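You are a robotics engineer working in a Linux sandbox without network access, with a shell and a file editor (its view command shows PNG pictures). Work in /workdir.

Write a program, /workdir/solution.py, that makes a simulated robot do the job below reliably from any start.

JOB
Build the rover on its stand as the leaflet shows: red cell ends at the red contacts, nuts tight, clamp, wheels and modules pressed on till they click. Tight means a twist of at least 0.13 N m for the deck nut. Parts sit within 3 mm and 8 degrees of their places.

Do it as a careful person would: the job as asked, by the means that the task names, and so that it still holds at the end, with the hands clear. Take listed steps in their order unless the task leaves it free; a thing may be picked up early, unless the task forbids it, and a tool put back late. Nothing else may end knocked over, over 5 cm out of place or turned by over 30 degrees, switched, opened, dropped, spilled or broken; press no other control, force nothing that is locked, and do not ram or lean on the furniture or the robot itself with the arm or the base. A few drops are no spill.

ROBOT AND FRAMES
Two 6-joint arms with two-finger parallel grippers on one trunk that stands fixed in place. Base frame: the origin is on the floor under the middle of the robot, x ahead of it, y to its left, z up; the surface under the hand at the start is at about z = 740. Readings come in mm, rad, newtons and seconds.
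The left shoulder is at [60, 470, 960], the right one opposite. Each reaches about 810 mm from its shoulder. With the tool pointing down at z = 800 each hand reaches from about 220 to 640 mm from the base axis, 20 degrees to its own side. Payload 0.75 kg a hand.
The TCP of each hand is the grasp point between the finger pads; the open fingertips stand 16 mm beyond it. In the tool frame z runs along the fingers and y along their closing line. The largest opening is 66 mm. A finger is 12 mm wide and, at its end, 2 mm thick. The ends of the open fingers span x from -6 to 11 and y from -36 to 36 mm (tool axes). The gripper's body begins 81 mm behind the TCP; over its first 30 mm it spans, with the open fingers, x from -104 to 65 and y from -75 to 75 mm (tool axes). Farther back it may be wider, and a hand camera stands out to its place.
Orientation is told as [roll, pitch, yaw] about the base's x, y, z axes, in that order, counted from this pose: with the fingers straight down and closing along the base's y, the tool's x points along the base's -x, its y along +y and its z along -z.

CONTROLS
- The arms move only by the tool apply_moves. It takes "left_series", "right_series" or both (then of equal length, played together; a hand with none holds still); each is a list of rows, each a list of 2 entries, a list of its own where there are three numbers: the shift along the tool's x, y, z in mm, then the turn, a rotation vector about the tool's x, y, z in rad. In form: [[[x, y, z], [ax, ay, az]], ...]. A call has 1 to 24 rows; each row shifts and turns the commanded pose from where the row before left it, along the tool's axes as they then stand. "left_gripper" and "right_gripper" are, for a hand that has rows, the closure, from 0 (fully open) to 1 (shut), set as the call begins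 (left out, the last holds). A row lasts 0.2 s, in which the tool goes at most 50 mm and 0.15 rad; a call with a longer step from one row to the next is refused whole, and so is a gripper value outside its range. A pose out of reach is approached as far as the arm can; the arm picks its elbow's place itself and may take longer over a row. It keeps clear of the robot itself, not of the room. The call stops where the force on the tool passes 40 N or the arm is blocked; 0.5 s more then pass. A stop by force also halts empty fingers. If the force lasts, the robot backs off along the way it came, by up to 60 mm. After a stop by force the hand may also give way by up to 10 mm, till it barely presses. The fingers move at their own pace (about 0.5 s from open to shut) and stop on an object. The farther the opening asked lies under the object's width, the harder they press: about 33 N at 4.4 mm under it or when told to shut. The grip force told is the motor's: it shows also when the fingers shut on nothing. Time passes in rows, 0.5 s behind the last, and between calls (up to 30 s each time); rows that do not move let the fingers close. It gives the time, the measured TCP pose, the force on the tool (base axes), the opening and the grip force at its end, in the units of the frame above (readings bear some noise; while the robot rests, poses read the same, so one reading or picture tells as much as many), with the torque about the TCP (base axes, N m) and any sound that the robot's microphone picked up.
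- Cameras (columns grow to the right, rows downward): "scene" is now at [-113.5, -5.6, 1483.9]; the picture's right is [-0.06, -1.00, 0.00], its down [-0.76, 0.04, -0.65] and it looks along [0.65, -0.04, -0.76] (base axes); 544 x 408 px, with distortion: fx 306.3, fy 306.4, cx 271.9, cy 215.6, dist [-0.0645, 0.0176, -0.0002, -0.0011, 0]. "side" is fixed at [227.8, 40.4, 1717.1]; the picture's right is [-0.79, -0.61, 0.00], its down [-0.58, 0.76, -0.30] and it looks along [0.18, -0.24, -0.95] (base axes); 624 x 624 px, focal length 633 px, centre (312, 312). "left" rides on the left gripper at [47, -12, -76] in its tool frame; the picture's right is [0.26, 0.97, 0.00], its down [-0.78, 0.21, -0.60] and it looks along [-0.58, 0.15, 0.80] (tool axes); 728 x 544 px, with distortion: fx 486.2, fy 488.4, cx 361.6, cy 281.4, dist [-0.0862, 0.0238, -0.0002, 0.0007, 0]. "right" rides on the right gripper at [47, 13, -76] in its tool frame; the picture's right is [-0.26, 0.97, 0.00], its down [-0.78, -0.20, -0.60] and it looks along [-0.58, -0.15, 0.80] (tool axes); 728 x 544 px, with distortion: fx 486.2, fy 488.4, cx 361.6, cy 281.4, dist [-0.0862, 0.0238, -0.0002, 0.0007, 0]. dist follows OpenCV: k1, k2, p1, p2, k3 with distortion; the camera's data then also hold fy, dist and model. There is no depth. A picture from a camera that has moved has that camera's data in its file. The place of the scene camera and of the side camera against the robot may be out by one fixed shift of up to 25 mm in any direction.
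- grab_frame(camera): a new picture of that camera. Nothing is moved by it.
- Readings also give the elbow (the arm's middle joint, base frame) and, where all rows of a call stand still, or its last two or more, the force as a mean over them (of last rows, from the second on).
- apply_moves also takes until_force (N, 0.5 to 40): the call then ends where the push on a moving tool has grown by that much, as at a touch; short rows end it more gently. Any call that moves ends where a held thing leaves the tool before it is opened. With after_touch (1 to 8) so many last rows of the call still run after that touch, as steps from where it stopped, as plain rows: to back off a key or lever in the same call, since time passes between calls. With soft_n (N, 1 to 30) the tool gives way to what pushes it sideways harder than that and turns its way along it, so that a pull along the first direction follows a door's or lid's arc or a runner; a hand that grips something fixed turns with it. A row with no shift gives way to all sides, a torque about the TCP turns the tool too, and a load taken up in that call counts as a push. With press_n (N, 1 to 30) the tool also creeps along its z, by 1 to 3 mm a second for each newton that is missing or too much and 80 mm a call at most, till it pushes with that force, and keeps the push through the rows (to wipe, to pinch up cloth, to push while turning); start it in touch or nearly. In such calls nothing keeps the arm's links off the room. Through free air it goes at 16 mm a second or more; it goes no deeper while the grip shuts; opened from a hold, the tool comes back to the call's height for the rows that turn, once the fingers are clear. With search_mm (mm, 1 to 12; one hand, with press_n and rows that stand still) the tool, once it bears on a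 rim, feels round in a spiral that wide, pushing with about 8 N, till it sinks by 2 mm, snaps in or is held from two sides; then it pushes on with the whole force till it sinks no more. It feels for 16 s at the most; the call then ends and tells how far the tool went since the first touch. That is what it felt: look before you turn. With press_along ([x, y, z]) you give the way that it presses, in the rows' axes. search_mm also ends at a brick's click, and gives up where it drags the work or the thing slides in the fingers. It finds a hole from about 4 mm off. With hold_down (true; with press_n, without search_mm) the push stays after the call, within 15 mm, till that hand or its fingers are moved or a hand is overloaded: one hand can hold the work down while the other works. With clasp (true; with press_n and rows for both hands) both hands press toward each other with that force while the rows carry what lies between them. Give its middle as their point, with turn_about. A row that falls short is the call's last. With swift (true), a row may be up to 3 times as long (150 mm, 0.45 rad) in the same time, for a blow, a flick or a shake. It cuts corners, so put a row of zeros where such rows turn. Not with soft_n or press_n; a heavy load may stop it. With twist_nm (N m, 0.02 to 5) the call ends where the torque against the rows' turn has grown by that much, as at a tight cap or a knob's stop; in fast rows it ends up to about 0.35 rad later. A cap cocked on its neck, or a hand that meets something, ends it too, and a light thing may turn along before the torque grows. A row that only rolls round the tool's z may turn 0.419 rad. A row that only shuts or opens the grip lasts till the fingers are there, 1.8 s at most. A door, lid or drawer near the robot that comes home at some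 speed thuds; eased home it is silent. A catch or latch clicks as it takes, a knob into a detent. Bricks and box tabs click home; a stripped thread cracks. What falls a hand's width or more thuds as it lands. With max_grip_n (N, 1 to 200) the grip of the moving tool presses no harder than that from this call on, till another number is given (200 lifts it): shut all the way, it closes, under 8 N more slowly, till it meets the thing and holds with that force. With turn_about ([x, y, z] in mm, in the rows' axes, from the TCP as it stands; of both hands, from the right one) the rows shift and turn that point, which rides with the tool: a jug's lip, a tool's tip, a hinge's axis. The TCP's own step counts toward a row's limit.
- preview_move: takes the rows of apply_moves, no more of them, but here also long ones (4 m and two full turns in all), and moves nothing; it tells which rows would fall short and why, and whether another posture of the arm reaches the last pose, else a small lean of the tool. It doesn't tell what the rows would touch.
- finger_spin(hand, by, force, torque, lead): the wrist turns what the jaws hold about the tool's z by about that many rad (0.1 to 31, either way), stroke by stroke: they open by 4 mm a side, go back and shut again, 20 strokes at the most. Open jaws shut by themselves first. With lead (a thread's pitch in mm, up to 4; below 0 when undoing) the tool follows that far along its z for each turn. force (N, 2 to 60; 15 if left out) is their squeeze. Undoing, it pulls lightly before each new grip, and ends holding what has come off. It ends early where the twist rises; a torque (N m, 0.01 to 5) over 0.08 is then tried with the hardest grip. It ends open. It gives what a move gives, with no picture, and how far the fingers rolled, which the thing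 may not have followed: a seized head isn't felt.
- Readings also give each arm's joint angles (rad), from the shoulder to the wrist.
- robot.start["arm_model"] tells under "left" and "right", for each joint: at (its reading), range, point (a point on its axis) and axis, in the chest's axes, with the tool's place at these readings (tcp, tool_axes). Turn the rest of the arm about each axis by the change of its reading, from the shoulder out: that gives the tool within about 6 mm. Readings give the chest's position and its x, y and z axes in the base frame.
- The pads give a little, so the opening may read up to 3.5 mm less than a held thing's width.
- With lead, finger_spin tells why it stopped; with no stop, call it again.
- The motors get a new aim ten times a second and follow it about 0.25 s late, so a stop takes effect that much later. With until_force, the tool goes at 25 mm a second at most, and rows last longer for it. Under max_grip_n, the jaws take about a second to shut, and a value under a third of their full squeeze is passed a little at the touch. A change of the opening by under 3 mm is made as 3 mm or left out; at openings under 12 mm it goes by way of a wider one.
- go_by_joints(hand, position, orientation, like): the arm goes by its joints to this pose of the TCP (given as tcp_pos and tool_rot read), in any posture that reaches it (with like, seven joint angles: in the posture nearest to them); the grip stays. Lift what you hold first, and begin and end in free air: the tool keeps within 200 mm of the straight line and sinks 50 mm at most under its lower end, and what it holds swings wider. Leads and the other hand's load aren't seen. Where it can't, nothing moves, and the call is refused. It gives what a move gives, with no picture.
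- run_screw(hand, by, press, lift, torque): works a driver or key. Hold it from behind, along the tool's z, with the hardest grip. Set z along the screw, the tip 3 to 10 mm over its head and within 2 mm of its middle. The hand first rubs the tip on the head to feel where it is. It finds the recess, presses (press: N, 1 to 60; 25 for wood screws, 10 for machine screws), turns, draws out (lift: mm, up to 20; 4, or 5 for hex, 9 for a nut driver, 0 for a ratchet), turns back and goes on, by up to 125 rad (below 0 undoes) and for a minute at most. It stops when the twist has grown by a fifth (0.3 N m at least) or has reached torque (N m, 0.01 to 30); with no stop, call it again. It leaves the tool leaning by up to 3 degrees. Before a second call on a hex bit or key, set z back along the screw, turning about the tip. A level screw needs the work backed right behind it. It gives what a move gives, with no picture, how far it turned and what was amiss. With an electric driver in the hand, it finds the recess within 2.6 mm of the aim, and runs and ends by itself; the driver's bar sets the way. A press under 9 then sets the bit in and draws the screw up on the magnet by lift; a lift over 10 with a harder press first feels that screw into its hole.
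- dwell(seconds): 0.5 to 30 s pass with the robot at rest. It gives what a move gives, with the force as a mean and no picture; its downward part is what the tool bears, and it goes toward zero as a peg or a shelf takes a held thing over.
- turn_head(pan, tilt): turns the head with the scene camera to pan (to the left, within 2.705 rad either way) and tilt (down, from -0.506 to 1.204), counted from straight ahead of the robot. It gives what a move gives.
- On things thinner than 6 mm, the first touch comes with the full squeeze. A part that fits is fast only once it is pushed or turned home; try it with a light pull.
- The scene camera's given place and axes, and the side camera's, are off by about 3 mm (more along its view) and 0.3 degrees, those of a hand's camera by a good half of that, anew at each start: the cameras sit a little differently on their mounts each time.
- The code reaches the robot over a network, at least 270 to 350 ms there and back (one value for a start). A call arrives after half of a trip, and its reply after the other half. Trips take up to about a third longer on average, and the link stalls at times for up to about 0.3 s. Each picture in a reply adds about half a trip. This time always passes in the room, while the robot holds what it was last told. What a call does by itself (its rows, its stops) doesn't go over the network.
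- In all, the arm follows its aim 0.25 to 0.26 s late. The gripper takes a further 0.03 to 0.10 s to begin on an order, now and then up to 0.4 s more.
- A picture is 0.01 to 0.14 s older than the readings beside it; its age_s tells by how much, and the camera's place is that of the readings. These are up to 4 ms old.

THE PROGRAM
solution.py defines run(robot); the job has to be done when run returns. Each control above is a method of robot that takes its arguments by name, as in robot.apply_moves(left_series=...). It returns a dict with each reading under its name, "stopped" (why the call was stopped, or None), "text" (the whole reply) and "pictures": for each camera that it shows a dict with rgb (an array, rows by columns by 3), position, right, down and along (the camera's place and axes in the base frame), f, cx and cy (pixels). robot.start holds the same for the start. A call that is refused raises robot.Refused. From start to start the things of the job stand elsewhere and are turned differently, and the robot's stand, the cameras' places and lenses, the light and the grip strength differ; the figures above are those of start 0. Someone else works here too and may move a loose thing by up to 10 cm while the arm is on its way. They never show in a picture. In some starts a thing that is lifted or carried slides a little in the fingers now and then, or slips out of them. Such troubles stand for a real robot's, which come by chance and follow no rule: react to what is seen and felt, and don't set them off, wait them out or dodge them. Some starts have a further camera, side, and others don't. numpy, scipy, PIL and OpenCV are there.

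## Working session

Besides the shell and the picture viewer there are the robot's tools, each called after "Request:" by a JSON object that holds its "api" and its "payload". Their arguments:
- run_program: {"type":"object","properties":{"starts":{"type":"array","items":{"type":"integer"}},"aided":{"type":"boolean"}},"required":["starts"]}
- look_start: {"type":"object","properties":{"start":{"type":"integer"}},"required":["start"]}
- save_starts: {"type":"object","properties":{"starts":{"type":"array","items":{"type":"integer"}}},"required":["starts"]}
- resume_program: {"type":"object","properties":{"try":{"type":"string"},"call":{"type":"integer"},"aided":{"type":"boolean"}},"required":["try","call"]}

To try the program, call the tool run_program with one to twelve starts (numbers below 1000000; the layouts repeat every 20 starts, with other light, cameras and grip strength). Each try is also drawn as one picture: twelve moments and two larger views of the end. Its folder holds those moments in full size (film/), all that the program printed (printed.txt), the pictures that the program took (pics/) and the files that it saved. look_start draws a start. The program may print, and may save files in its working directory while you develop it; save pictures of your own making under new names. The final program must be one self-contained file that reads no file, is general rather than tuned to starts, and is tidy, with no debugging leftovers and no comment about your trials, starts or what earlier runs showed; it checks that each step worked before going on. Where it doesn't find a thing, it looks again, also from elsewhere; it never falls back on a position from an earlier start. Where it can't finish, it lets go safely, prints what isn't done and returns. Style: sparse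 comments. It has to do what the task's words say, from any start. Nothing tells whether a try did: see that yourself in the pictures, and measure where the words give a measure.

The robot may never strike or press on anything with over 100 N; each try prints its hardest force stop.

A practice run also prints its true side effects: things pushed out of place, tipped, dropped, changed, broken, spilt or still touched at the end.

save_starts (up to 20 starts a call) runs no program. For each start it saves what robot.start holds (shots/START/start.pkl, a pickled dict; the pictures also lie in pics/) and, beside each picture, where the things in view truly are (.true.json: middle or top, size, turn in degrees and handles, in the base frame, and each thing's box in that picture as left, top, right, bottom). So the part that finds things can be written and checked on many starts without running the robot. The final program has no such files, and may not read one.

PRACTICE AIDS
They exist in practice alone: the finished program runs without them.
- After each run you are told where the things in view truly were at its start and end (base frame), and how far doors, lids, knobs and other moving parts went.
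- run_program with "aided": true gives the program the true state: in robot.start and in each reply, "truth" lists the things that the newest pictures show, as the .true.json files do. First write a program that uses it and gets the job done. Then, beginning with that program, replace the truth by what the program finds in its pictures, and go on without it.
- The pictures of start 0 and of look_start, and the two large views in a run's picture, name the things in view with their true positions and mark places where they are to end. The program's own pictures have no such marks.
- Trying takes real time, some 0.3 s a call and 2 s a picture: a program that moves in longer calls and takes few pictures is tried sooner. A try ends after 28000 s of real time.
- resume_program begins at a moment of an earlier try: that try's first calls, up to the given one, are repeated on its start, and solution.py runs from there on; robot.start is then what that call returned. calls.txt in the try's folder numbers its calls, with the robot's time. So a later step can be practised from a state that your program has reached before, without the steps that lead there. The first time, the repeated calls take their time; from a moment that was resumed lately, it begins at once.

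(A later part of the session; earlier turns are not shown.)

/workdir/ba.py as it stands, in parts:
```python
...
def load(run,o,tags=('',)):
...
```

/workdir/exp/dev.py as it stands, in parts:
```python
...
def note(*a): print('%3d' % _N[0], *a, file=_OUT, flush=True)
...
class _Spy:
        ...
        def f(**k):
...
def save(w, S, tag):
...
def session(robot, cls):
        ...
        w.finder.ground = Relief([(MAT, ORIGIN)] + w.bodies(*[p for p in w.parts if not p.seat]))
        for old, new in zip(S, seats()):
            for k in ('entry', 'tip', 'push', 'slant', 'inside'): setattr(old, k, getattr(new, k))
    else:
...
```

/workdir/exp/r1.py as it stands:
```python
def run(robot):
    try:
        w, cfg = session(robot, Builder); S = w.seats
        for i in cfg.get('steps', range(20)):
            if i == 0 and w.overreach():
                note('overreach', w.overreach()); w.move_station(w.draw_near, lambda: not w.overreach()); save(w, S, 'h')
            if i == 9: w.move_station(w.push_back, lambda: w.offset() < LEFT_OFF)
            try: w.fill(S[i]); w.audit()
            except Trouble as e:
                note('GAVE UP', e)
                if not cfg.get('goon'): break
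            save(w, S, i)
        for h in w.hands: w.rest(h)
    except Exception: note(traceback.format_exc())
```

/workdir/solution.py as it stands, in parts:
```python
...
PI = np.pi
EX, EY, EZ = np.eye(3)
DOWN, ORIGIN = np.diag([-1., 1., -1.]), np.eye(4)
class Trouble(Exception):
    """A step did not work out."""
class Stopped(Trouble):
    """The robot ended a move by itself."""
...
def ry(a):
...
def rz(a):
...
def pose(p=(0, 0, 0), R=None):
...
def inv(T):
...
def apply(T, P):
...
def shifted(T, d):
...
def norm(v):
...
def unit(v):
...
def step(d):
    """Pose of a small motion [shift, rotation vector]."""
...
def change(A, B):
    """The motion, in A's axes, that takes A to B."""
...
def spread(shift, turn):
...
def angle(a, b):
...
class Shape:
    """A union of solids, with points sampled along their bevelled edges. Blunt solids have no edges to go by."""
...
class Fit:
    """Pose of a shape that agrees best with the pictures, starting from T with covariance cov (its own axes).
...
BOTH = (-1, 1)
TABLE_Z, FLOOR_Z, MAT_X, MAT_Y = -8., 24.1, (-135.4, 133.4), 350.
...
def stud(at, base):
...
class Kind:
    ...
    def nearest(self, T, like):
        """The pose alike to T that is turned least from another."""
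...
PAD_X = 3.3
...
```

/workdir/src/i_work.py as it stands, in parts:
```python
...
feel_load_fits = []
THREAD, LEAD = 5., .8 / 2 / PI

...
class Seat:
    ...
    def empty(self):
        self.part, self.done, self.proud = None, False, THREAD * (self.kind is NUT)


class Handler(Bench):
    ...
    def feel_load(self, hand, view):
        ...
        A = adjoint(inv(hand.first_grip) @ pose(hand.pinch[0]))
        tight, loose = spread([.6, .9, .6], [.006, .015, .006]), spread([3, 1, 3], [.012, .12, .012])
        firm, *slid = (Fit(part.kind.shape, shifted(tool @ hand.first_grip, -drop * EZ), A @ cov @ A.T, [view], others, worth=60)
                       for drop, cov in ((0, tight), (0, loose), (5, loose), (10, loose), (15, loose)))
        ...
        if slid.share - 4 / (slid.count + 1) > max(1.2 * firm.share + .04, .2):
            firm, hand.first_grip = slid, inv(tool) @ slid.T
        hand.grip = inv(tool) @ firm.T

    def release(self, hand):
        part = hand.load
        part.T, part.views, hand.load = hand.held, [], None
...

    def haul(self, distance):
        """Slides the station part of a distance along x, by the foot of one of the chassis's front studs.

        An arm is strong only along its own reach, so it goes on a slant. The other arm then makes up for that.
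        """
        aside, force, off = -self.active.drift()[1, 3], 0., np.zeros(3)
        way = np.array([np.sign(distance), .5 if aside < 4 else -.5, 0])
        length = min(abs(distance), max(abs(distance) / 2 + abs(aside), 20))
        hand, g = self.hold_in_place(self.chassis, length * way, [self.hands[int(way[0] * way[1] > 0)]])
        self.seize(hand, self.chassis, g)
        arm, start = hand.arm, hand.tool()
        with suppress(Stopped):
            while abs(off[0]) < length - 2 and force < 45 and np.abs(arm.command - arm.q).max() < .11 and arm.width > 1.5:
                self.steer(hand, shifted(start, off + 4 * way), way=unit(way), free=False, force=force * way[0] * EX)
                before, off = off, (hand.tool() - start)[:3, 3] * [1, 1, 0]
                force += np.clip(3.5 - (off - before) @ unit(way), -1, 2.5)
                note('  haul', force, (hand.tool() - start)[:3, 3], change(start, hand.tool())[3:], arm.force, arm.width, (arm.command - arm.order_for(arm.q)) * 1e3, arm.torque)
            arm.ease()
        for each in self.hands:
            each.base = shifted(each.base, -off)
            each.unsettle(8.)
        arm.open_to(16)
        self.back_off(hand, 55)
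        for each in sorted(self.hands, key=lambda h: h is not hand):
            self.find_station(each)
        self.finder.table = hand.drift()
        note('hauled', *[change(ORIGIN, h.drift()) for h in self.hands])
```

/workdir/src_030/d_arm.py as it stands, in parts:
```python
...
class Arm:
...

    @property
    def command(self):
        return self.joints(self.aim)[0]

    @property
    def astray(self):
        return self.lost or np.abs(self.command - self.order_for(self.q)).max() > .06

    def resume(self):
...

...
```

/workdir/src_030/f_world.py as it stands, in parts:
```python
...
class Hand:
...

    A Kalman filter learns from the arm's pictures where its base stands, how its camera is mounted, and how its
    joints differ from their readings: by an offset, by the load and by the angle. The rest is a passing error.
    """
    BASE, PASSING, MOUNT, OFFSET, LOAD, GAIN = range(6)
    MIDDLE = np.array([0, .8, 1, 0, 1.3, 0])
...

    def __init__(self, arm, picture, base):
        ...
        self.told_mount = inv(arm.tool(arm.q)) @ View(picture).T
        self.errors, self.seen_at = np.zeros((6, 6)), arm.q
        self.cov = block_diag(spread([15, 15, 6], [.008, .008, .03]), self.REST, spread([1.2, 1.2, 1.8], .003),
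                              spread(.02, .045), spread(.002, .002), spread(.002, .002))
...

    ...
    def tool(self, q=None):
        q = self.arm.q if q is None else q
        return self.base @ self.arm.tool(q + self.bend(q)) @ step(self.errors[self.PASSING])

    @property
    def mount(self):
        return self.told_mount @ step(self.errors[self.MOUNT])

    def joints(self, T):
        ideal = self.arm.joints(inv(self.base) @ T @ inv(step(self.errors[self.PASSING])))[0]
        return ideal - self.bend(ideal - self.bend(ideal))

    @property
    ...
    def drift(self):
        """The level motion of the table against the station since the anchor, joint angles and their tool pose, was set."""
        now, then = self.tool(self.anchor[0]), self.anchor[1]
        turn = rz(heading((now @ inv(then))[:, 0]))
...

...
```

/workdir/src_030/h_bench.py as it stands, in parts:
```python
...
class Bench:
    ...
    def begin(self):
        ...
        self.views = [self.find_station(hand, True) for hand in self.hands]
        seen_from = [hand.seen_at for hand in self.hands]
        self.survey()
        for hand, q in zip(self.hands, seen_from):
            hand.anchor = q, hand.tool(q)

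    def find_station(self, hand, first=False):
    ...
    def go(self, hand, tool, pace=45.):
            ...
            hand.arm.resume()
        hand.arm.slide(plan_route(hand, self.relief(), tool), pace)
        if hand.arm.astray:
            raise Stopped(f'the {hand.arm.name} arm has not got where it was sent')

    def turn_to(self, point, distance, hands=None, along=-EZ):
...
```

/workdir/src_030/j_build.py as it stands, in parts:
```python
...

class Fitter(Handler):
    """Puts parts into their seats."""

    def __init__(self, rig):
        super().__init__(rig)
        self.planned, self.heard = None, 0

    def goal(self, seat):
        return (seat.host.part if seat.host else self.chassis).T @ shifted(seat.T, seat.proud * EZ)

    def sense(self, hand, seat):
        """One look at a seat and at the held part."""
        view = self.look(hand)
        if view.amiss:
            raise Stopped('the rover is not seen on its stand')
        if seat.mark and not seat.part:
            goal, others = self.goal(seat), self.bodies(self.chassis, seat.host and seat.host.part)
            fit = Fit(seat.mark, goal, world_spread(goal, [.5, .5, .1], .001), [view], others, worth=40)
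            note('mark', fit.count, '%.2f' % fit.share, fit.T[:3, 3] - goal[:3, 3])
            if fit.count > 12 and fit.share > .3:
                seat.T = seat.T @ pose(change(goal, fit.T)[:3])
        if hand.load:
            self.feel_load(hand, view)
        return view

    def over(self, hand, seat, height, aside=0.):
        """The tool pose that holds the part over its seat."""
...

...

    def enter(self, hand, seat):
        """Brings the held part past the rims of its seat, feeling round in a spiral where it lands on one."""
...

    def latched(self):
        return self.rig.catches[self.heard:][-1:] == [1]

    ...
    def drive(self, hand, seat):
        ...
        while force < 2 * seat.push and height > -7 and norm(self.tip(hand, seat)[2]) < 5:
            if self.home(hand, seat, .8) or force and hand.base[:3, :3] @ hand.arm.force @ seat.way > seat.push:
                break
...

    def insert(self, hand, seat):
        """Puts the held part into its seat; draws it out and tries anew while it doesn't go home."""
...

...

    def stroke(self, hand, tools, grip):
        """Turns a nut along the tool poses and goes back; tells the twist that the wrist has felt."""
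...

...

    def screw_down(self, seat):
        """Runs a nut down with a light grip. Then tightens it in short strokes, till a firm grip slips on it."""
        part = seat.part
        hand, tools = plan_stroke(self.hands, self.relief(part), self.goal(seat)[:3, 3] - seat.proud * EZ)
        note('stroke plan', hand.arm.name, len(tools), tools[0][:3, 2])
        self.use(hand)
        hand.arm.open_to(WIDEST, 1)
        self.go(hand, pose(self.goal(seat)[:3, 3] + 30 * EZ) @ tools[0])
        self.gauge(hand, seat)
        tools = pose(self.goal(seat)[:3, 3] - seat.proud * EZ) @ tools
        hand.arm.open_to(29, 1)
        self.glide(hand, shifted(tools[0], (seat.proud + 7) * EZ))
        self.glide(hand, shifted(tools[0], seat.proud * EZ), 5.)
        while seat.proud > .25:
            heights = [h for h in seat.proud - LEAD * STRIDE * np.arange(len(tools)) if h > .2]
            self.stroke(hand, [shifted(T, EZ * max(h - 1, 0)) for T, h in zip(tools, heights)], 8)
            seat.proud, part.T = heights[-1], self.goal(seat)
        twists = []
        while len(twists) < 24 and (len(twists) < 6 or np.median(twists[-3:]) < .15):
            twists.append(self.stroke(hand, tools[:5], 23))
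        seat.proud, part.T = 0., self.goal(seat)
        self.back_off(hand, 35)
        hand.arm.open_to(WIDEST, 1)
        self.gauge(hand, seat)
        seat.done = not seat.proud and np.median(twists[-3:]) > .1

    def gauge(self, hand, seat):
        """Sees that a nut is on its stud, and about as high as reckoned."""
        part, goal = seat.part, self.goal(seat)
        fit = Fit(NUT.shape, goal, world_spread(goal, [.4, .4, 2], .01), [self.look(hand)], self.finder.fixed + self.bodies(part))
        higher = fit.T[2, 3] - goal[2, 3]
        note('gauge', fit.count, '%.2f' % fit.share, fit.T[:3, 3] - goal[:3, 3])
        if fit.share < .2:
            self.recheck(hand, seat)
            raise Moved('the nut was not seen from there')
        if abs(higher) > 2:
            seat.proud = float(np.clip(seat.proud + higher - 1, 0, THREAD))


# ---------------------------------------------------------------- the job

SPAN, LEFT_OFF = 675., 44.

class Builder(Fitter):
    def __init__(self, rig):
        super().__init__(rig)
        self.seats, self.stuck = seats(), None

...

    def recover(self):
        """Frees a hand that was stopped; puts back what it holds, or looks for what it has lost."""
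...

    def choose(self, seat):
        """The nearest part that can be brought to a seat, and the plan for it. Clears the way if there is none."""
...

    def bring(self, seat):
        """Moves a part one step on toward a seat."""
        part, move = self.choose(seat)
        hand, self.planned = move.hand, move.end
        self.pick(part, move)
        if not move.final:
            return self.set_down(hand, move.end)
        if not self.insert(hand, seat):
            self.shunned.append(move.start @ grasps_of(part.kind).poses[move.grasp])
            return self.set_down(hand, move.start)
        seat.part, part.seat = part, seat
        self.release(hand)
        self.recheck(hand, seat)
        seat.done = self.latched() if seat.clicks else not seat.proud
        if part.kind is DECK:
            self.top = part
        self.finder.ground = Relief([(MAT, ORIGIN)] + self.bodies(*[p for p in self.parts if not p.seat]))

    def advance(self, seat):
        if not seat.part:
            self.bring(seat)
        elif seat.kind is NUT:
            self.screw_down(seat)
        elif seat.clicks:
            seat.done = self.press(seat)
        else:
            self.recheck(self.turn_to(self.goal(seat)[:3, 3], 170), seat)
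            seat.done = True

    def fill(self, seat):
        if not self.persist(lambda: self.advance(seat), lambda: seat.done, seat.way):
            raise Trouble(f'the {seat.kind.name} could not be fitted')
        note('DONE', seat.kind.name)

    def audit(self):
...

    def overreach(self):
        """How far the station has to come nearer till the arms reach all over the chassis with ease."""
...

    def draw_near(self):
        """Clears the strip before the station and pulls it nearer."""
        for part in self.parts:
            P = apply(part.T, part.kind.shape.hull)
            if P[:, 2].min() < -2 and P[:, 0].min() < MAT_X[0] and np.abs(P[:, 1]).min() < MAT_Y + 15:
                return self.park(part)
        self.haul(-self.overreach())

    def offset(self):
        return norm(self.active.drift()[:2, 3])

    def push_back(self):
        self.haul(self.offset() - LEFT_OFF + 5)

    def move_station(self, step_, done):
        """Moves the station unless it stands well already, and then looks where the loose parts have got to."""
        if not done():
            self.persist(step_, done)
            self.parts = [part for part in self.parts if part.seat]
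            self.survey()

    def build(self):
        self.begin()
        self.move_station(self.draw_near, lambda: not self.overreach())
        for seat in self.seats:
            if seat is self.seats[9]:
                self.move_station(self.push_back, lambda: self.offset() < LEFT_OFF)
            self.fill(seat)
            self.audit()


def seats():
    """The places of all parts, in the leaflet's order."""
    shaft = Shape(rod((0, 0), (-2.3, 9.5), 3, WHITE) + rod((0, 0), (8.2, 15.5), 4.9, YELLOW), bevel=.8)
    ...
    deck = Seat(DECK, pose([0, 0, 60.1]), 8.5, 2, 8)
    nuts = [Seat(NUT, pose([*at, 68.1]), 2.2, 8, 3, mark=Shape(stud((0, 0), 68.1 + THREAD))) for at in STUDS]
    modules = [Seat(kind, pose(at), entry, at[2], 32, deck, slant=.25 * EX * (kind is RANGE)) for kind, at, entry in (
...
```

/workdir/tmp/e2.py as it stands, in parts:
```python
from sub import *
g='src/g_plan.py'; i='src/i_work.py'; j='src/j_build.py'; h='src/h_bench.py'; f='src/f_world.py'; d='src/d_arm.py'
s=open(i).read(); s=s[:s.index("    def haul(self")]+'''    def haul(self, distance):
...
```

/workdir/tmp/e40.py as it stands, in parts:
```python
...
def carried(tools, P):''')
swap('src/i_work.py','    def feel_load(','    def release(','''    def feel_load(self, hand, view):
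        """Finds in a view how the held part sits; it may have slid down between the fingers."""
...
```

```bash
cd /workdir && cp -r src src_031pre && cat > tmp/e41.py <<'E'
from sub import *
# arm lag
sub('src/d_arm.py','''    @property
    def astray(self):
        return self.lost or np.abs(self.command - self.order_for(self.q)).max() > .06
''','''    @property
    def lag(self):
        return np.abs(self.command - self.order_for(self.q)).max()

    @property
    def astray(self):
        return self.lost or self.lag > .06
''')
sub('src/h_bench.py','''        hand.arm.slide(plan_route(hand, self.relief(), tool), pace)
''','''        hand.arm.slide(plan_route(hand, self.relief(), tool), pace)
        if hand.arm.lag > .025:
            hand.arm.play_rows([], 3)
''')
# finger centre
sub('src/f_world.py','''    joints differ from their readings: by an offset, by the load and by the angle. The rest is a passing error.
''','''    joints differ from their readings: by an offset, by the load and by the angle. The rest is a passing error.
    Where the fingers meet is learnt from the parts that they hold.
''')
sub('src/f_world.py','''        self.errors, self.seen_at = np.zeros((6, 6)), arm.q
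''','''        self.errors, self.seen_at, self.meetings, self.centre = np.zeros((6, 6)), arm.q, [0.], ORIGIN
''')
sub('src/f_world.py','''@ step(self.errors[self.PASSING])

    @property
    def mount(self):
        return self.told_mount @ step(self.errors[self.MOUNT])

    def joints(self, T):
        ideal = self.arm.joints(inv(self.base) @ T @ inv(step(self.errors[self.PASSING])))[0]
        return ideal - self.bend(ideal - self.bend(ideal))
''','''@ step(self.errors[self.PASSING]) @ self.centre

    @property
    def mount(self):
        return inv(self.centre) @ self.told_mount @ step(self.errors[self.MOUNT])

    def joints(self, T):
        ideal = self.arm.joints(inv(self.base) @ T @ inv(step(self.errors[self.PASSING]) @ self.centre))[0]
        return ideal - self.bend(ideal - self.bend(ideal))

    def recentre(self, aside):
        self.meetings.append(self.centre[1, 3] + aside)
        self.centre = pose(np.median(self.meetings) * EY)
''')
sub('src/h_bench.py','''        seen_from = [hand.seen_at for hand in self.hands]
        self.survey()
        for hand, q in zip(self.hands, seen_from):
            hand.anchor = q, hand.tool(q)
''','''        seen_from = [hand.seen_at for hand in self.hands]
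        self.survey()
        for hand, q in zip(self.hands, seen_from):
            hand.anchor = q, hand.tool(q) @ hand.mount
''')
sub('src/f_world.py','''since the anchor, joint angles and their tool pose, was set."""
        now, then = self.tool(self.anchor[0]), self.anchor[1]''','''since the anchor (joint angles, camera pose) was set."""
        now, then = self.tool(self.anchor[0]) @ self.mount, self.anchor[1]''')
sub('src/i_work.py','''            firm, hand.first_grip = slid, inv(tool) @ slid.T
        hand.grip = inv(tool) @ firm.T
''','''            firm, hand.first_grip = slid, inv(tool) @ slid.T
        elif firm.count > 50 and firm.share > .35:
            hand.recentre(apply(inv(tool) @ firm.T @ inv(hand.first_grip), hand.pinch[0])[1])
        hand.grip = inv(hand.tool()) @ firm.T
''')
sub('src/i_work.py','''        tight, loose = spread([.6, .9, .6], [.006, .015, .006]), spread([3, 1, 3], [.012, .12, .012])
''','''        aside = .9 if len(hand.meetings) < 6 else .45
        tight, loose = spread([.6, aside, .6], [.006, .015, .006]), spread([3, aside, 3], [.012, .12, .012])
''')
# haul and push back
swap('src/i_work.py','    def haul(self, distance):',None,'''    def haul(self, distance):
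        """Pulls the station part of a distance nearer, by the foot of one of the chassis's front studs.

        An arm is strong only along its own reach, so it pulls on a slant. The other arm then makes up for that.
        """
        aside, force, off = -self.active.drift()[1, 3], 0., np.zeros(3)
        way = np.array([-1, .5 if aside < 4 else -.5, 0])
        length = min(distance, max(distance / 2 + abs(aside), 20))
        hand, g = self.hold_in_place(self.chassis, length * way, [self.hands[int(way[1] < 0)]])
        self.seize(hand, self.chassis, g)
        arm, start = hand.arm, hand.tool()
        with suppress(Stopped):
            while -off[0] < length - 2 and force < 45 and norm(arm.force) < 35 and arm.lag < .1 and arm.width > 1.5:
                self.steer(hand, shifted(start, off + 4 * way), way=unit(way), free=False, force=-force * EX)
                before, off = off, (hand.tool() - start)[:3, 3] * [1, 1, 0]
                force += np.clip(3.5 - (off - before) @ unit(way), -1, 2.5 if norm(arm.force) < 28 else 1)
                note('  haul', force, (hand.tool() - start)[:3, 3], change(start, hand.tool())[3:], arm.force, arm.width, (arm.command - arm.order_for(arm.q)) * 1e3, arm.torque)
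            arm.ease()
        self.leave_station([hand], off, 16)

    def push_back(self):
        """Pushes the station toward where it stood, with the shut fingers of both hands at the mat's near edge."""
        starts, lengths = [], []
        for hand in self.hands:
            self.find_station(hand)
            self.active = None
            edge = np.array([MAT_X[0], 315 * hand.side, -3.5])
            tools = np.array([pose(edge - 7 * EX, ry(-.4) @ rz(s * PI / 2) @ DOWN) @ pose([-PAD_X, 0, -16]) for s in BOTH])
            starts.append(tools[strain(hand, tools).argmin()])
            lengths.append(max((apply(hand.drift(), edge) - edge)[0] - 5, 1))
        for hand, tool in zip(self.hands, starts):
            self.active = hand
            self.go(hand, shifted(tool, 50 * EZ))
            self.look(hand)
            hand.arm.open_to(0, max_grip_n=200)
            self.glide(hand, shifted(tool, 8 * EZ))
            for height in (3, 0):
                self.steer(hand, shifted(tool, height * EZ))
        gone, forces = np.zeros(2), np.zeros(2)
        with suppress(Stopped):
            while (gone < lengths).any() and forces.max() < 30:
                k = (gone / lengths).argmin()
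                hand, before = self.hands[k], gone[k]
                self.steer(hand, shifted(starts[k], (before + 4) * EX), way=EX, free=False, force=forces[k] * EX)
                gone = np.array([(each.tool() - start)[0, 3] for each, start in zip(self.hands, starts)])
                forces[k] = max(forces[k] + np.clip(3.5 - gone[k] + before, -1.5, 2), 0)
                note('  push', k, forces, gone, (hand.tool() - starts[k])[:3, 3], hand.arm.force, '%.3f' % hand.arm.lag)
        for hand in self.hands:
            hand.arm.ease()
        self.leave_station(self.hands, max(gone.mean() - 5, 0) * EX)

    def leave_station(self, hands, moved, width=None):
        """Takes hands off the station that they have moved, and finds it anew."""
        for hand in self.hands:
            hand.base = shifted(hand.base, -moved)
            hand.unsettle(8.)
        for hand in hands:
            if width:
                hand.arm.open_to(width)
            self.back_off(hand, 55)
        for hand in sorted(self.hands, key=lambda hand: hand is not self.active):
            self.find_station(hand)
        self.finder.table = hand.drift()
        note('hauled', *[change(ORIGIN, h.drift()) for h in self.hands])
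''')
swap('src/j_build.py','class Fitter(Handler):','    def over(self','''class Fitter(Handler):
    """Puts parts into their seats."""

    def __init__(self, rig):
        super().__init__(rig)
        self.planned, self.heard = ORIGIN, 0

    def goal(self, seat):
        return (seat.host.part if seat.host else self.chassis).T @ shifted(seat.T, seat.proud * EZ)

    def sense(self, hand, seat, doubt=.5):
        """One look at a seat and at the held part."""
        view = self.look(hand)
        if view.amiss:
            raise Stopped('the rover is not seen on its stand')
        if seat.mark and not seat.part:
            goal, others = self.goal(seat), self.bodies(self.chassis, seat.host and seat.host.part)
            fit = Fit(seat.mark, goal, world_spread(goal, [doubt, doubt, .1], .001), [view], others, worth=40)
            note('mark', fit.count, '%.2f' % fit.share, fit.T[:3, 3] - goal[:3, 3])
            if fit.count > 12 and fit.share > .3:
                seat.T = seat.T @ pose(change(goal, fit.T)[:3])
        if hand.load:
            self.feel_load(hand, view)
        return view

''')
swap('src/j_build.py','    def enter(self','    def latched','''    def resistance(self, hand, seat):
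        return hand.base[:3, :3] @ hand.arm.force @ seat.way

    def enter(self, hand, seat):
        """Brings the held part past the rims of its seat, feeling round in a spiral where it lands on one."""
        for over in (4, 1.7, -.5, -3):
            height = self.line_up(hand, seat, max(seat.entry + over, -.3), free=over > 1)
            if height > seat.entry + max(over, 1) + 2.5 and self.resistance(hand, seat) > 5:
                return False
        u, k = unit(np.cross(seat.way, EX)), 0
        v = np.cross(seat.way, u)
        for _ in range(26):
            if height < seat.inside or k > (8 if seat.kind is NUT else 17):
                break
            aside = (u * np.cos(2.4 * k) + v * np.sin(2.4 * k)) * .45 * np.sqrt(k)
            force = (unit(aside - self.tip(hand, seat)[2]) - seat.way) * min(k / 2, 1.5)
            before, height = height, self.line_up(hand, seat, height - (1.5 if k else 2), aside, False, force)
            if before - height < .9:
                k += 1
                if k % 6 == 0:
                    self.sense(hand, seat)
                    height = self.tip(hand, seat)[1]
        return height < seat.inside

''')
sub('src/j_build.py','''force and hand.base[:3, :3] @ hand.arm.force @ seat.way > seat.push:''','''force and self.resistance(hand, seat) > seat.push:''')
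swap('src/j_build.py','    def insert(self','    def stroke(self','''    def withdraw(self, hand, seat, height):
        """Draws the held part back, by 3 mm at least, to a height over where it may first touch."""
        distance = max(seat.entry + height - self.tip(hand, seat)[1], 3)
        self.glide(hand, shifted(hand.tool(), seat.way * distance), 6., False)

    def insert(self, hand, seat):
        """Puts the held part into its seat, trying anew while it lands on a rim; False if it is still out.

        A nut is never drawn far back, as its thread may have caught.
        """
        nut, width = seat.kind is NUT, hand.pinch[1]
        self.go(hand, self.over(hand, seat, seat.entry + 24) @ pose([-10 * nut, 0, 0]), 35.)
        self.sense(hand, seat)
        tool = self.over(hand, seat, 0)[None]
        if strain(hand, tool, -.02)[0] == np.inf or crowding(self.relief(), tool, width, width)[0] > 3:
            note('awkward', strain(hand, tool, -.02), crowding(self.relief(), tool, width, width))
            return False
        self.glide(hand, self.over(hand, seat, seat.entry + 10))
        self.line_up(hand, seat, seat.entry + 6.5)
        for left in (2, 1, 0):
            self.sense(hand, seat)
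            if self.enter(hand, seat) and (self.drive(hand, seat) or self.drive(hand, seat)) or self.latched():
                return True
            if self.tip(hand, seat)[1] < (seat.entry + 1 if nut and not left else seat.inside):
                return True
            self.withdraw(hand, seat, 18 if not left else 2 if nut else 6.5)
        return False

    def leave(self, hand, seat):
        """Lets go of a part in its seat; tells whether it is home."""
        seat.part, hand.load.seat = hand.load, seat
        self.release(hand)
        height = self.recheck(hand, seat)
        return self.latched() if seat.clicks else height < 2.2 and seat.kind is not NUT

    def press(self, seat):
        """Presses a part that lies in its seat on."""
        hand, g = self.hold_in_place(seat.part, 20 * seat.way)
        self.planned = seat.part.T
        self.take_up(hand, seat.part, g)
        self.drive(hand, seat)
        return self.leave(hand, seat)

    def inspect(self, hand, seat):
        """How far a part that was let go stands out of its seat; None if it isn't seen in it."""
        view, kind, part = self.sense(hand, seat), seat.kind, seat.part
        goal = kind.nearest(self.goal(seat), part.T)
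        others = self.finder.fixed + self.bodies(part)
        fits = [Fit(kind.shape, T, world_spread(T, shift, turn), [view], others)
                for T, shift, turn in ((goal, [.5, .5, .3], .01), (part.T, 2., .06))]
        note('inspect', *[(f.count, round(f.share, 2), change(goal, f.T) * [1, 1, 1, 1e3, 1e3, 1e3]) for f in fits])
        fit = fits[0 if self.latched() else int(fits[1].score > 1.3 * fits[0].score + 5)]
        part.T, height = fit.T, (fit.T - goal)[:3, 3] @ seat.way
        distance, turn = kind.off(fit.T, shifted(goal, seat.way * np.clip(height, 0, seat.inside)))
        return height if self.latched() or fit.share > .18 and distance < 2.5 and turn < .12 else None

    def recheck(self, hand, seat):
        """Inspects a seat, if need be from other sides too; empties it if its part is not seen in it."""
        part = seat.part
        for k in range(3):
            if k:
                hand = self.turn_to(self.goal(seat)[:3, 3], 170, along=unit(rz(2.5 * k) @ [.35, 0, -1] - seat.way))
            if (height := self.inspect(hand, seat)) is not None:
                return height
        seat.empty()
        part.seat = None
        self.lose(part)

''')
swap('src/j_build.py','    def screw_down(self','# ---------------------------------------------------------------- the job','''    def screw_down(self, seat):
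        """Runs a nut down with a light grip. Then tightens it in short strokes, till a firm grip slips on it."""
        part = seat.part
        hand, tools = plan_stroke(self.hands, self.relief(part), self.goal(seat)[:3, 3] - seat.proud * EZ)
        note('stroke plan', hand.arm.name, len(tools), tools[0][:3, 2])
        self.use(hand)
        self.gauge(hand, seat, tools[[min(len(tools) - 1, 20), 0]])
        placed = pose(self.goal(seat)[:3, 3] - seat.proud * EZ) @ tools
        hand.arm.open_to(29, 1)
        self.glide(hand, shifted(placed[0], (seat.proud + 7) * EZ))
        self.glide(hand, shifted(placed[0], seat.proud * EZ), 5.)
        while seat.proud > .25:
            heights = [h for h in seat.proud - LEAD * STRIDE * np.arange(len(tools)) if h > .2]
            seat.idle.append(self.stroke(hand, [shifted(T, EZ * max(h - 1, 0)) for T, h in zip(placed, heights)], 8))
            seat.proud, part.T = heights[-1], self.goal(seat)
        tight, twists = False, []
        while not tight and len(twists) < 30:
            twists.append(self.stroke(hand, placed[:5], 23) - min(np.median(seat.idle), .03))
            seat.strokes += 1
            tight = len(twists) > 7 and np.median(twists[-5:]) > TIGHT * np.clip(1.6 - seat.strokes / 30, 0, 1)
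        seat.proud, part.T = 0., self.goal(seat)
        self.back_off(hand, 35)
        self.gauge(hand, seat, tools[[0, min(len(tools) - 1, 20)]])
        return tight and not seat.proud

    def gauge(self, hand, seat, tools):
        """Sees from two sides that a nut is on its stud, where it is, and whether it is as high as reckoned."""
        views = []
        hand.arm.open_to(WIDEST, 1)
        for tool in tools:
            self.go(hand, pose(self.goal(seat)[:3, 3] + 30 * EZ) @ tool)
            views.append(self.look(hand))
        goal = self.goal(seat)
        fit = Fit(NUT.shape, goal, world_spread(goal, [1.2, 1.2, 2.5], .01), views, self.finder.fixed + self.bodies(seat.part))
        off = change(goal, fit.T)[:3]
        note('gauge', fit.count, '%.2f' % fit.share, fit.T[:3, 3] - goal[:3, 3])
        if fit.share < .2:
            self.recheck(hand, seat)
            raise Moved('the nut was not seen from there')
        seat.T = seat.T @ pose(off * [1, 1, 0])
        if abs(off[2] - .4) > 1.4:
            seat.proud = float(np.clip(seat.proud + off[2] - .7, 0, THREAD))


''')
sub('src/i_work.py','THREAD, LEAD = 5., .8 / 2 / PI','THREAD, LEAD, TIGHT = 5., .8 / 2 / PI, .13')
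sub('src/i_work.py','''        self.part, self.done, self.proud = None, False, THREAD * (self.kind is NUT)
''','''        self.part, self.done = None, False
        self.proud, self.idle, self.strokes = THREAD * (self.kind is NUT), [0.], 0
''')
sub('src/j_build.py','self.seats, self.stuck = seats(), None','self.seats, self.stuck = seats(), False')
swap('src/j_build.py','    def recover(self','    def choose(self','''    def recover(self, seat):
        """Frees a hand that was stopped; puts back what it holds, or looks for what it has lost."""
        hand, part, self.stuck = self.active, self.active.load, False
        if part and not part.seat and hand.arm.width > hand.pinch[1] - 6:
            _, height, aside = self.tip(hand, seat) if seat and seat.kind is part.kind else (None, np.inf, EX)
            near = height < seat.entry + 10 and norm(aside) < 8 if seat else False
            if near and (self.latched() or part.kind is NUT and height < seat.entry + 1):
                seat.done = self.leave(hand, seat)
                return
            try:
                self.withdraw(hand, seat, 18) if near else self.glide(hand, shifted(hand.tool(), 25 * EZ), 8., False)
            except Stopped:
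                print(f'The {part.kind.name} is caught.')
            else:
                return self.set_down(hand, part.T)
        if part:
            part.T, hand.load = hand.held, None
        hand.arm.open_to(max(hand.arm.width, 20) + 6)
        self.back_off(hand, 30)
        if part and not part.seat:
            self.lose(part)

    def persist(self, step_, done, seat=None, tries=12):
        """Takes a step again and again, recovering from its troubles, till it is done."""
        self.shunned, self.heard = [], len(self.rig.catches)
        for _ in range(tries):
            try:
                if self.stuck:
                    self.recover(seat)
                if not done():
                    step_()
            except (Trouble, np.linalg.LinAlgError) as why:
                print(f'Once more: {why}.')
                note('TROUBLE', why)
                self.stuck = isinstance(why, Stopped) or bool(self.active.load)
            if done() and not self.stuck:
                return True
        return False

''')
swap('src/j_build.py','    def bring(self','    def overreach','''    def bring(self, seat):
        """Moves a part one step on toward a seat; tells whether it is then home."""
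        if seat.kind is NUT:
            self.sense(self.turn_to(self.goal(seat)[:3, 3], 140), seat, 1.2)
        part, move = self.choose(seat)
        hand, self.planned = move.hand, move.end
        self.pick(part, move)
        if not move.final:
            self.set_down(hand, move.end)
        elif self.insert(hand, seat):
            return self.leave(hand, seat)
        else:
            self.shunned.append(move.start @ grasps_of(part.kind).poses[move.grasp])
            self.set_down(hand, move.start)
        return False

    def advance(self, seat):
        seat.done = (self.bring if not seat.part else self.screw_down if seat.kind is NUT else self.press)(seat)

    def fill(self, seat):
        if not self.persist(lambda: self.advance(seat), lambda: seat.done, seat):
            raise Trouble(f'the {seat.kind.name} could not be fitted')
        note('DONE', seat.kind.name)
        if seat.kind is DECK:
            self.top = seat.part
        self.finder.ground = Relief([(MAT, ORIGIN)] + self.bodies(*[p for p in self.parts if not p.seat]))

    def audit(self):
        """While more catches were heard to let go than to take again, presses the clicked parts on once more."""
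        clicked = [seat for seat in self.seats if seat.clicks and seat.done]
        for seat in clicked[::-1]:
            self.persist(lambda: self.press(seat), lambda: sum(self.rig.catches) >= len(clicked), seat, 1)

''')
swap('src/j_build.py','    def draw_near(self','def seats():','''    def draw_near(self):
        """Clears the strip before the station and pulls it nearer."""
        for part in self.parts:
            P = apply(part.T, part.kind.shape.hull)
            if P[:, 0].min() < MAT_X[0] + 3 and np.abs(P[:, 1]).min() < MAT_Y + 15:
                return self.park(part)
        self.haul(self.overreach())

    def offset(self):
        """How far the ends of the station are from where they stood."""
        ends = np.array([(0, MAT_Y * side, 0) for side in BOTH])
        return norm(apply(self.active.drift(), ends) - ends).max()

    def prepare(self):
        self.begin()
        if self.overreach():
            self.persist(self.draw_near, lambda: not self.overreach())
            self.parts = []
            self.survey()

    def build(self):
        self.prepare()
        for seat in self.seats:
            self.fill(seat)
            self.audit()

    def finish(self):
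        self.persist(self.push_back, lambda: self.offset() < LEFT_OFF, tries=4)
        for hand in self.hands:
            self.rest(hand)


''')
sub('src/j_build.py','SPAN, LEFT_OFF = 675., 44.','SPAN, LEFT_OFF = 675., 36.')
sub('src/j_build.py','''mark=Shape(stud((0, 0), 68.1 + THREAD))) for at''','''mark=Shape(stud((0, 0), 68.1 + THREAD)), inside=1.2) for at''')
open('/workdir/exp/r1.py','w').write('''def run(robot):
    try:
        w, cfg = session(robot, Builder); S = w.seats
        for i in cfg.get('steps', range(20)):
            if i == 0 and w.overreach():
                note('overreach', w.overreach()); w.persist(w.draw_near, lambda: not w.overreach()); w.parts = []; w.survey(); save(w, S, 'h')
            if i < 0: continue
            try: w.fill(S[i]); w.audit()
            except Trouble as e:
                note('GAVE UP', e)
                if not cfg.get('goon'): break
            save(w, S, i)
        note('offset', w.offset(), 'centres', [h.centre[1, 3] for h in w.hands]); w.finish()
    except Exception: note(traceback.format_exc())
''')
E
PYTHONPATH=. python3 tmp/e41.py && python3 build.py exp/dev.py exp/r1.py && python3 -c "import solution" && grep -n "ORIGIN =" src/*.py; python3 -m pyflakes solution.py 2>&1 | head
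```

```text
src/a_geom.py:22:DOWN, ORIGIN = np.diag([-1., 1., -1.]), np.eye(4)
python3.13: No module named pyflakes
```

```bash
cd /workdir && cat > tmp/e42.py <<'E'
from sub import *
sub('src/i_work.py','''            self.active = None
''','')
sub('src/j_build.py','''    def enter(self, hand, seat):
        """Brings the held part past the rims of its seat, feeling round in a spiral where it lands on one."""
        for over in (4, 1.7, -.5, -3):
''','''    def enter(self, hand, seat, close):
        """Brings the held part past the rims of its seat, feeling round in a spiral where it lands on one."""
        for over in (4, 1.7, -.5, -3)[close:]:
''')
sub('src/j_build.py','''            if self.enter(hand, seat) and (self.drive(hand, seat) or self.drive(hand, seat)) or self.latched():
                return True
            if self.tip(hand, seat)[1] < (seat.entry + 1 if nut and not left else seat.inside):
                return True
''','''            if self.enter(hand, seat, nut and left < 2) and (self.drive(hand, seat) or self.drive(hand, seat)):
                return True
            if self.latched() or self.tip(hand, seat)[1] < (seat.entry + 1 if nut and not left else seat.inside):
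                return True
''')
sub('exp/dev.py','''        for old, new in zip(S, seats()):
''','''        for h in w.hands:
            if not hasattr(h, 'centre'): h.centre, h.meetings = ORIGIN, [0.]; h.anchor = h.anchor[0], h.anchor[1] @ h.mount
        w.stuck = False
        for old, new in zip(S, seats()):
            if not hasattr(old, 'idle'): old.idle, old.strokes = [0.], 0
''')
E
PYTHONPATH=. python3 tmp/e42.py && python3 build.py exp/dev.py exp/r1.py; grep -H "== saved [h0]" runs/030_start11[08]/out.txt; echo '{"resume":["030_start110","h"],"steps":[-1]}' > exp/cfg.json
```

```text
runs/030_start110/out.txt:211 == saved h call 211 real 360 cpu 61
runs/030_start110/out.txt:254 == saved 0 call 254 real 402 cpu 65
runs/030_start118/out.txt:201 == saved h call 201 real 324 cpu 53
runs/030_start118/out.txt:236 == saved 0 call 236 real 357 cpu 57
```

Request:
{"api": "resume_program", "payload": {"try": "030_start118", "call": 201, "aided": true}}

```text
start 118: the program ran to its end; ended at 458 s after 37 calls; force stops 0; side effects: rover controller on the floor; picture: runs/031_start118/film.png
truly, at the start (base frame, mm): gear motor middle [546.0, 159.0, 759.0], turned 167.0 degrees; rover cell middle [626.0, 160.0, 757.0], turned 13.0 degrees; gear motor middle [546.0, -139.0, 759.0], turned 13.0 degrees; rover cell middle [666.0, 160.0, 757.0], turned -167.0 degrees; deck spacer middle [549.0, -204.0, 765.0], turned 166.0 degrees; deck spacer middle [509.0, -303.0, 765.0], turned 92.0 degrees; deck spacer middle [584.0, -180.0, 765.0], turned 8.0 degrees; deck spacer middle [533.0, -365.0, 746.0], turned -179.0 degrees; rover deck middle [583.0, 285.0, 772.0], turned -90.0 degrees; rover wheel middle [472.0, 152.0, 774.0], turned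 78.0 degrees; rover wheel middle [472.0, -132.0, 774.0], turned 103.0 degrees; motor clamp middle [669.0, -122.0, 753.0], turned 103.0 degrees; deck nut middle [512.0, -200.0, 754.0], turned -90.0 degrees; deck nut middle [512.0, -250.0, 754.0], turned -90.0 degrees; deck nut middle [464.0, -200.0, 754.0], turned -90.0 degrees; deck nut middle [464.0, -250.0, 754.0], turned -90.0 degrees
truly, at the end (base frame, mm): gear motor middle [452.0, 143.0, 759.0], turned 168.0 degrees; rover cell middle [528.0, 145.0, 757.0], turned -180.0 degrees; gear motor middle [454.0, -154.0, 759.0], turned 12.0 degrees; rover cell middle [568.0, 146.0, 757.0], turned 0.0 degrees; deck spacer middle [455.0, -219.0, 765.0], turned 168.0 degrees; deck spacer middle [416.0, -317.0, 765.0], turned 89.0 degrees; deck spacer middle [489.0, -195.0, 765.0], turned 9.0 degrees; deck spacer middle [530.0, -373.0, 746.0], turned -180.0 degrees; rover deck middle [495.0, 270.0, 772.0], turned -90.0 degrees; rover wheel middle [375.0, 135.0, 774.0], turned 150.0 degrees; rover wheel middle [375.0, -147.0, 774.0], turned 46.0 degrees; motor clamp middle [591.0, -134.0, 753.0], turned 104.0 degrees; deck nut middle [423.0, -214.0, 754.0], turned -91.0 degrees; deck nut middle [424.0, -264.0, 754.0], turned -91.0 degrees; deck nut middle [375.0, -214.0, 754.0], turned -89.0 degrees; deck nut middle [376.0, -264.0, 754.0], turned -89.0 degrees
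Once more: the left arm has not got where it was sent.
Once more: the left hand does not find the station.
Once more: the left hand does not find the station.
Once more: the left hand does not find the station.
```

```bash
cd /workdir && cat runs/031_start118/out.txt | cut -c1-200; tail -40 runs/031_start118/calls.txt | cut -c1-220
```

```text
211 offset 96.96653942337545 centres [np.float64(0.0), np.float64(0.0)]
213 TROUBLE the left arm has not got where it was sent
215   ?> ['left hand out of reach, approached as far as the arm can: row 12 (row 12: joint 2 at its end (1 is at the shoulder); short by 5.0 mm and 0.035 rad)']
218     look 578 0.03 885 0.05 [-0.27 -0.31  0.    0.    0.    8.31]
220     look 566 0.04 805 0.04 [-0.27 -0.31  0.    0.    0.    8.31]
222     look 551 0.04 900 0.04 [-0.27 -0.31  0.    0.    0.    8.31]
224     look 425 0.04 900 0.03 [-0.27 -0.31  0.    0.    0.    8.31]
226     look 315 0.04 900 0.03 [-0.27 -0.31  0.    0.    0.    8.31]
226 TROUBLE the left hand does not find the station
228     look 573 0.03 889 0.05 [-0.27 -0.31  0.    0.    0.    8.31]
230     look 566 0.04 799 0.04 [-0.27 -0.31  0.    0.    0.    8.31]
232     look 548 0.04 900 0.05 [-0.27 -0.31  0.    0.    0.    8.31]
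234     look 431 0.05 900 0.03 [-0.27 -0.31  0.    0.    0.    8.31]
236     look 314 0.04 900 0.03 [-0.27 -0.31  0.    0.    0.    8.31]
236 TROUBLE the left hand does not find the station
238     look 574 0.02 896 0.05 [-0.27 -0.31  0.    0.    0.    8.31]
240     look 561 0.04 802 0.04 [-0.27 -0.31  0.    0.    0.    8.31]
242     look 543 0.03 900 0.05 [-0.27 -0.31  0.    0.    0.    8.31]
244     look 441 0.04 900 0.03 [-0.27 -0.31  0.    0.    0.    8.31]
246     look 319 0.04 900 0.03 [-0.27 -0.31  0.    0.    0.    8.31]
246 TROUBLE the left hand does not find the station
199 401.8 s grab_frame
200 404.5 s apply_moves
201 404.9 s grab_frame
202 408.0 s apply_moves
203 409.5 s apply_moves
204 411.0 s apply_moves
205 414.2 s apply_moves
206 415.3 s go_by_joints
207 418.6 s apply_moves
208 419.0 s grab_frame
209 420.4 s apply_moves
210 420.8 s grab_frame
211 422.9 s apply_moves
212 423.3 s grab_frame
213 426.0 s apply_moves
214 426.4 s grab_frame
215 428.4 s apply_moves
216 428.8 s grab_frame
217 430.7 s apply_moves
218 431.0 s grab_frame
219 432.5 s apply_moves
220 432.9 s grab_frame
221 435.1 s apply_moves
222 435.5 s grab_frame
223 438.2 s apply_moves
224 438.5 s grab_frame
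225 440.5 s apply_moves
226 440.9 s grab_frame
227 442.7 s apply_moves
228 443.1 s grab_frame
229 444.6 s apply_moves
230 444.9 s grab_frame
231 447.0 s apply_moves
232 447.3 s grab_frame
233 450.0 s apply_moves
234 450.4 s grab_frame
235 452.4 s apply_moves
236 452.8 s grab_frame
237 456.9 s apply_moves
238 458.2 s apply_moves
```

View /workdir/runs/031_start118/film.png

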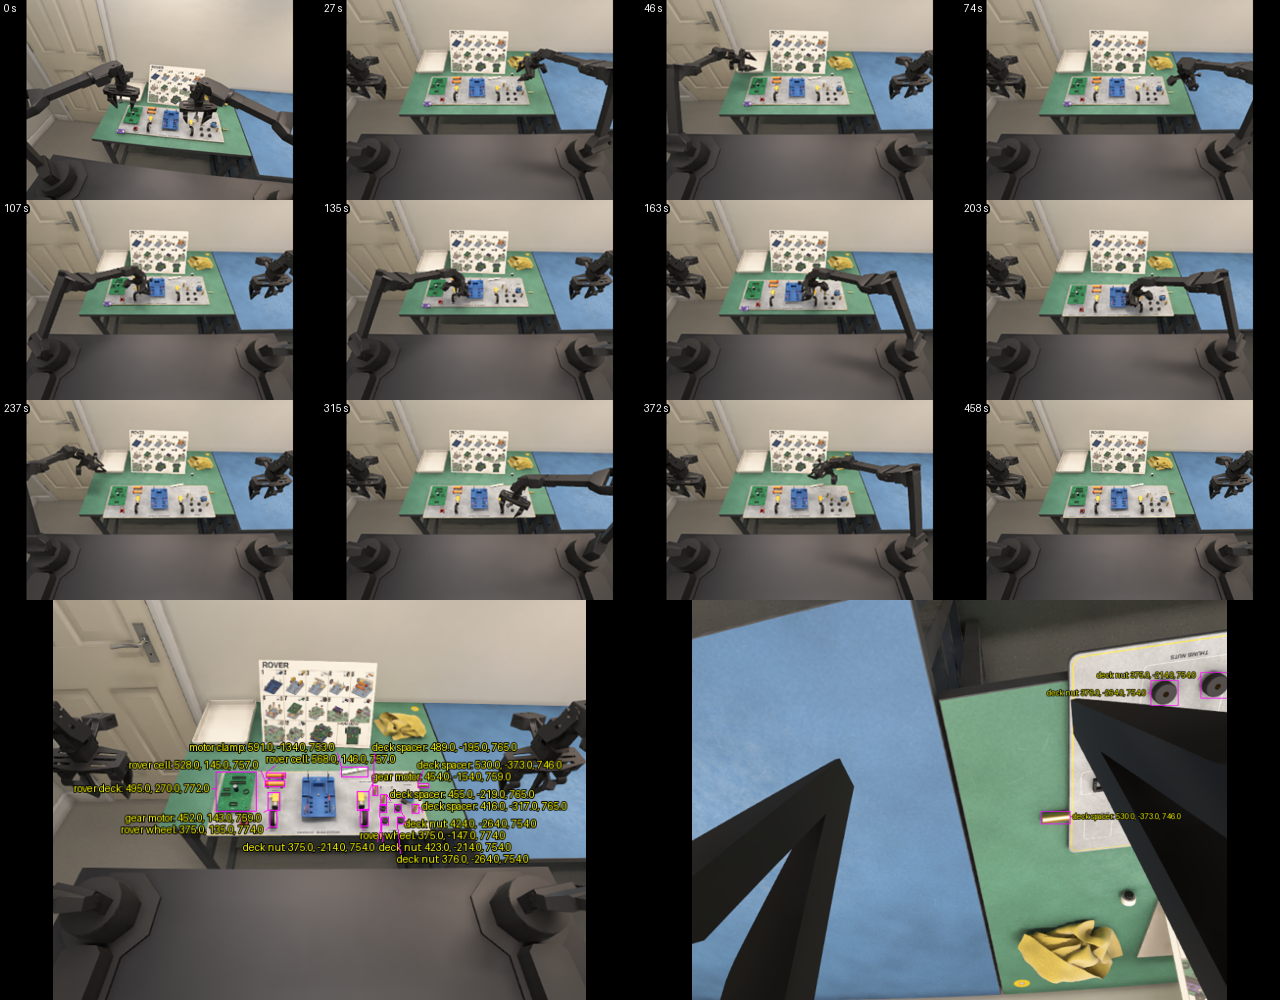

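```bash
cd /workdir && echo '{"resume":["030_start118","h"],"steps":[-1]}' > exp/cfg.json
```

```text
(no output)
```

Request:
{"api": "resume_program", "payload": {"try": "030_start118", "call": 201, "aided": true}}

```text
start 118: the program ran to its end; ended at 648 s after 135 calls; force stops 1, the hardest at 40 N; side effects: rover controller on the floor; picture: runs/032_start118/film.png
truly, at the start (base frame, mm): gear motor middle [546.0, 159.0, 759.0], turned 167.0 degrees; rover cell middle [626.0, 160.0, 757.0], turned 13.0 degrees; gear motor middle [546.0, -139.0, 759.0], turned 13.0 degrees; rover cell middle [666.0, 160.0, 757.0], turned -167.0 degrees; deck spacer middle [549.0, -204.0, 765.0], turned 166.0 degrees; deck spacer middle [509.0, -303.0, 765.0], turned 92.0 degrees; deck spacer middle [584.0, -180.0, 765.0], turned 8.0 degrees; deck spacer middle [533.0, -365.0, 746.0], turned -179.0 degrees; rover deck middle [583.0, 285.0, 772.0], turned -90.0 degrees; rover wheel middle [472.0, 152.0, 774.0], turned 78.0 degrees; rover wheel middle [472.0, -132.0, 774.0], turned 103.0 degrees; motor clamp middle [669.0, -122.0, 753.0], turned 103.0 degrees; deck nut middle [512.0, -200.0, 754.0], turned -90.0 degrees; deck nut middle [512.0, -250.0, 754.0], turned -90.0 degrees; deck nut middle [464.0, -200.0, 754.0], turned -90.0 degrees; deck nut middle [464.0, -250.0, 754.0], turned -90.0 degrees
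truly, at the end (base frame, mm): gear motor middle [481.0, 143.0, 759.0], turned 167.0 degrees; rover cell middle [558.0, 144.0, 757.0], turned 179.0 degrees; gear motor middle [478.0, -154.0, 759.0], turned 11.0 degrees; rover cell middle [597.0, 144.0, 757.0], turned -1.0 degrees; deck spacer middle [478.0, -219.0, 765.0], turned 166.0 degrees; deck spacer middle [436.0, -316.0, 765.0], turned 88.0 degrees; deck spacer middle [513.0, -196.0, 765.0], turned 8.0 degrees; deck spacer middle [530.0, -374.0, 746.0], turned 180.0 degrees; rover deck middle [522.0, 269.0, 772.0], turned -90.0 degrees; rover wheel middle [405.0, 136.0, 774.0], turned 81.0 degrees; rover wheel middle [401.0, -145.0, 774.0], turned 100.0 degrees; motor clamp middle [616.0, -137.0, 753.0], turned 102.0 degrees; deck nut middle [445.0, -214.0, 754.0], turned -93.0 degrees; deck nut middle [444.0, -263.0, 754.0], turned -93.0 degrees; deck nut middle [397.0, -212.0, 754.0], turned -90.0 degrees; deck nut middle [396.0, -262.0, 754.0], turned -90.0 degrees
Once more: the right hand does not find the station.
```

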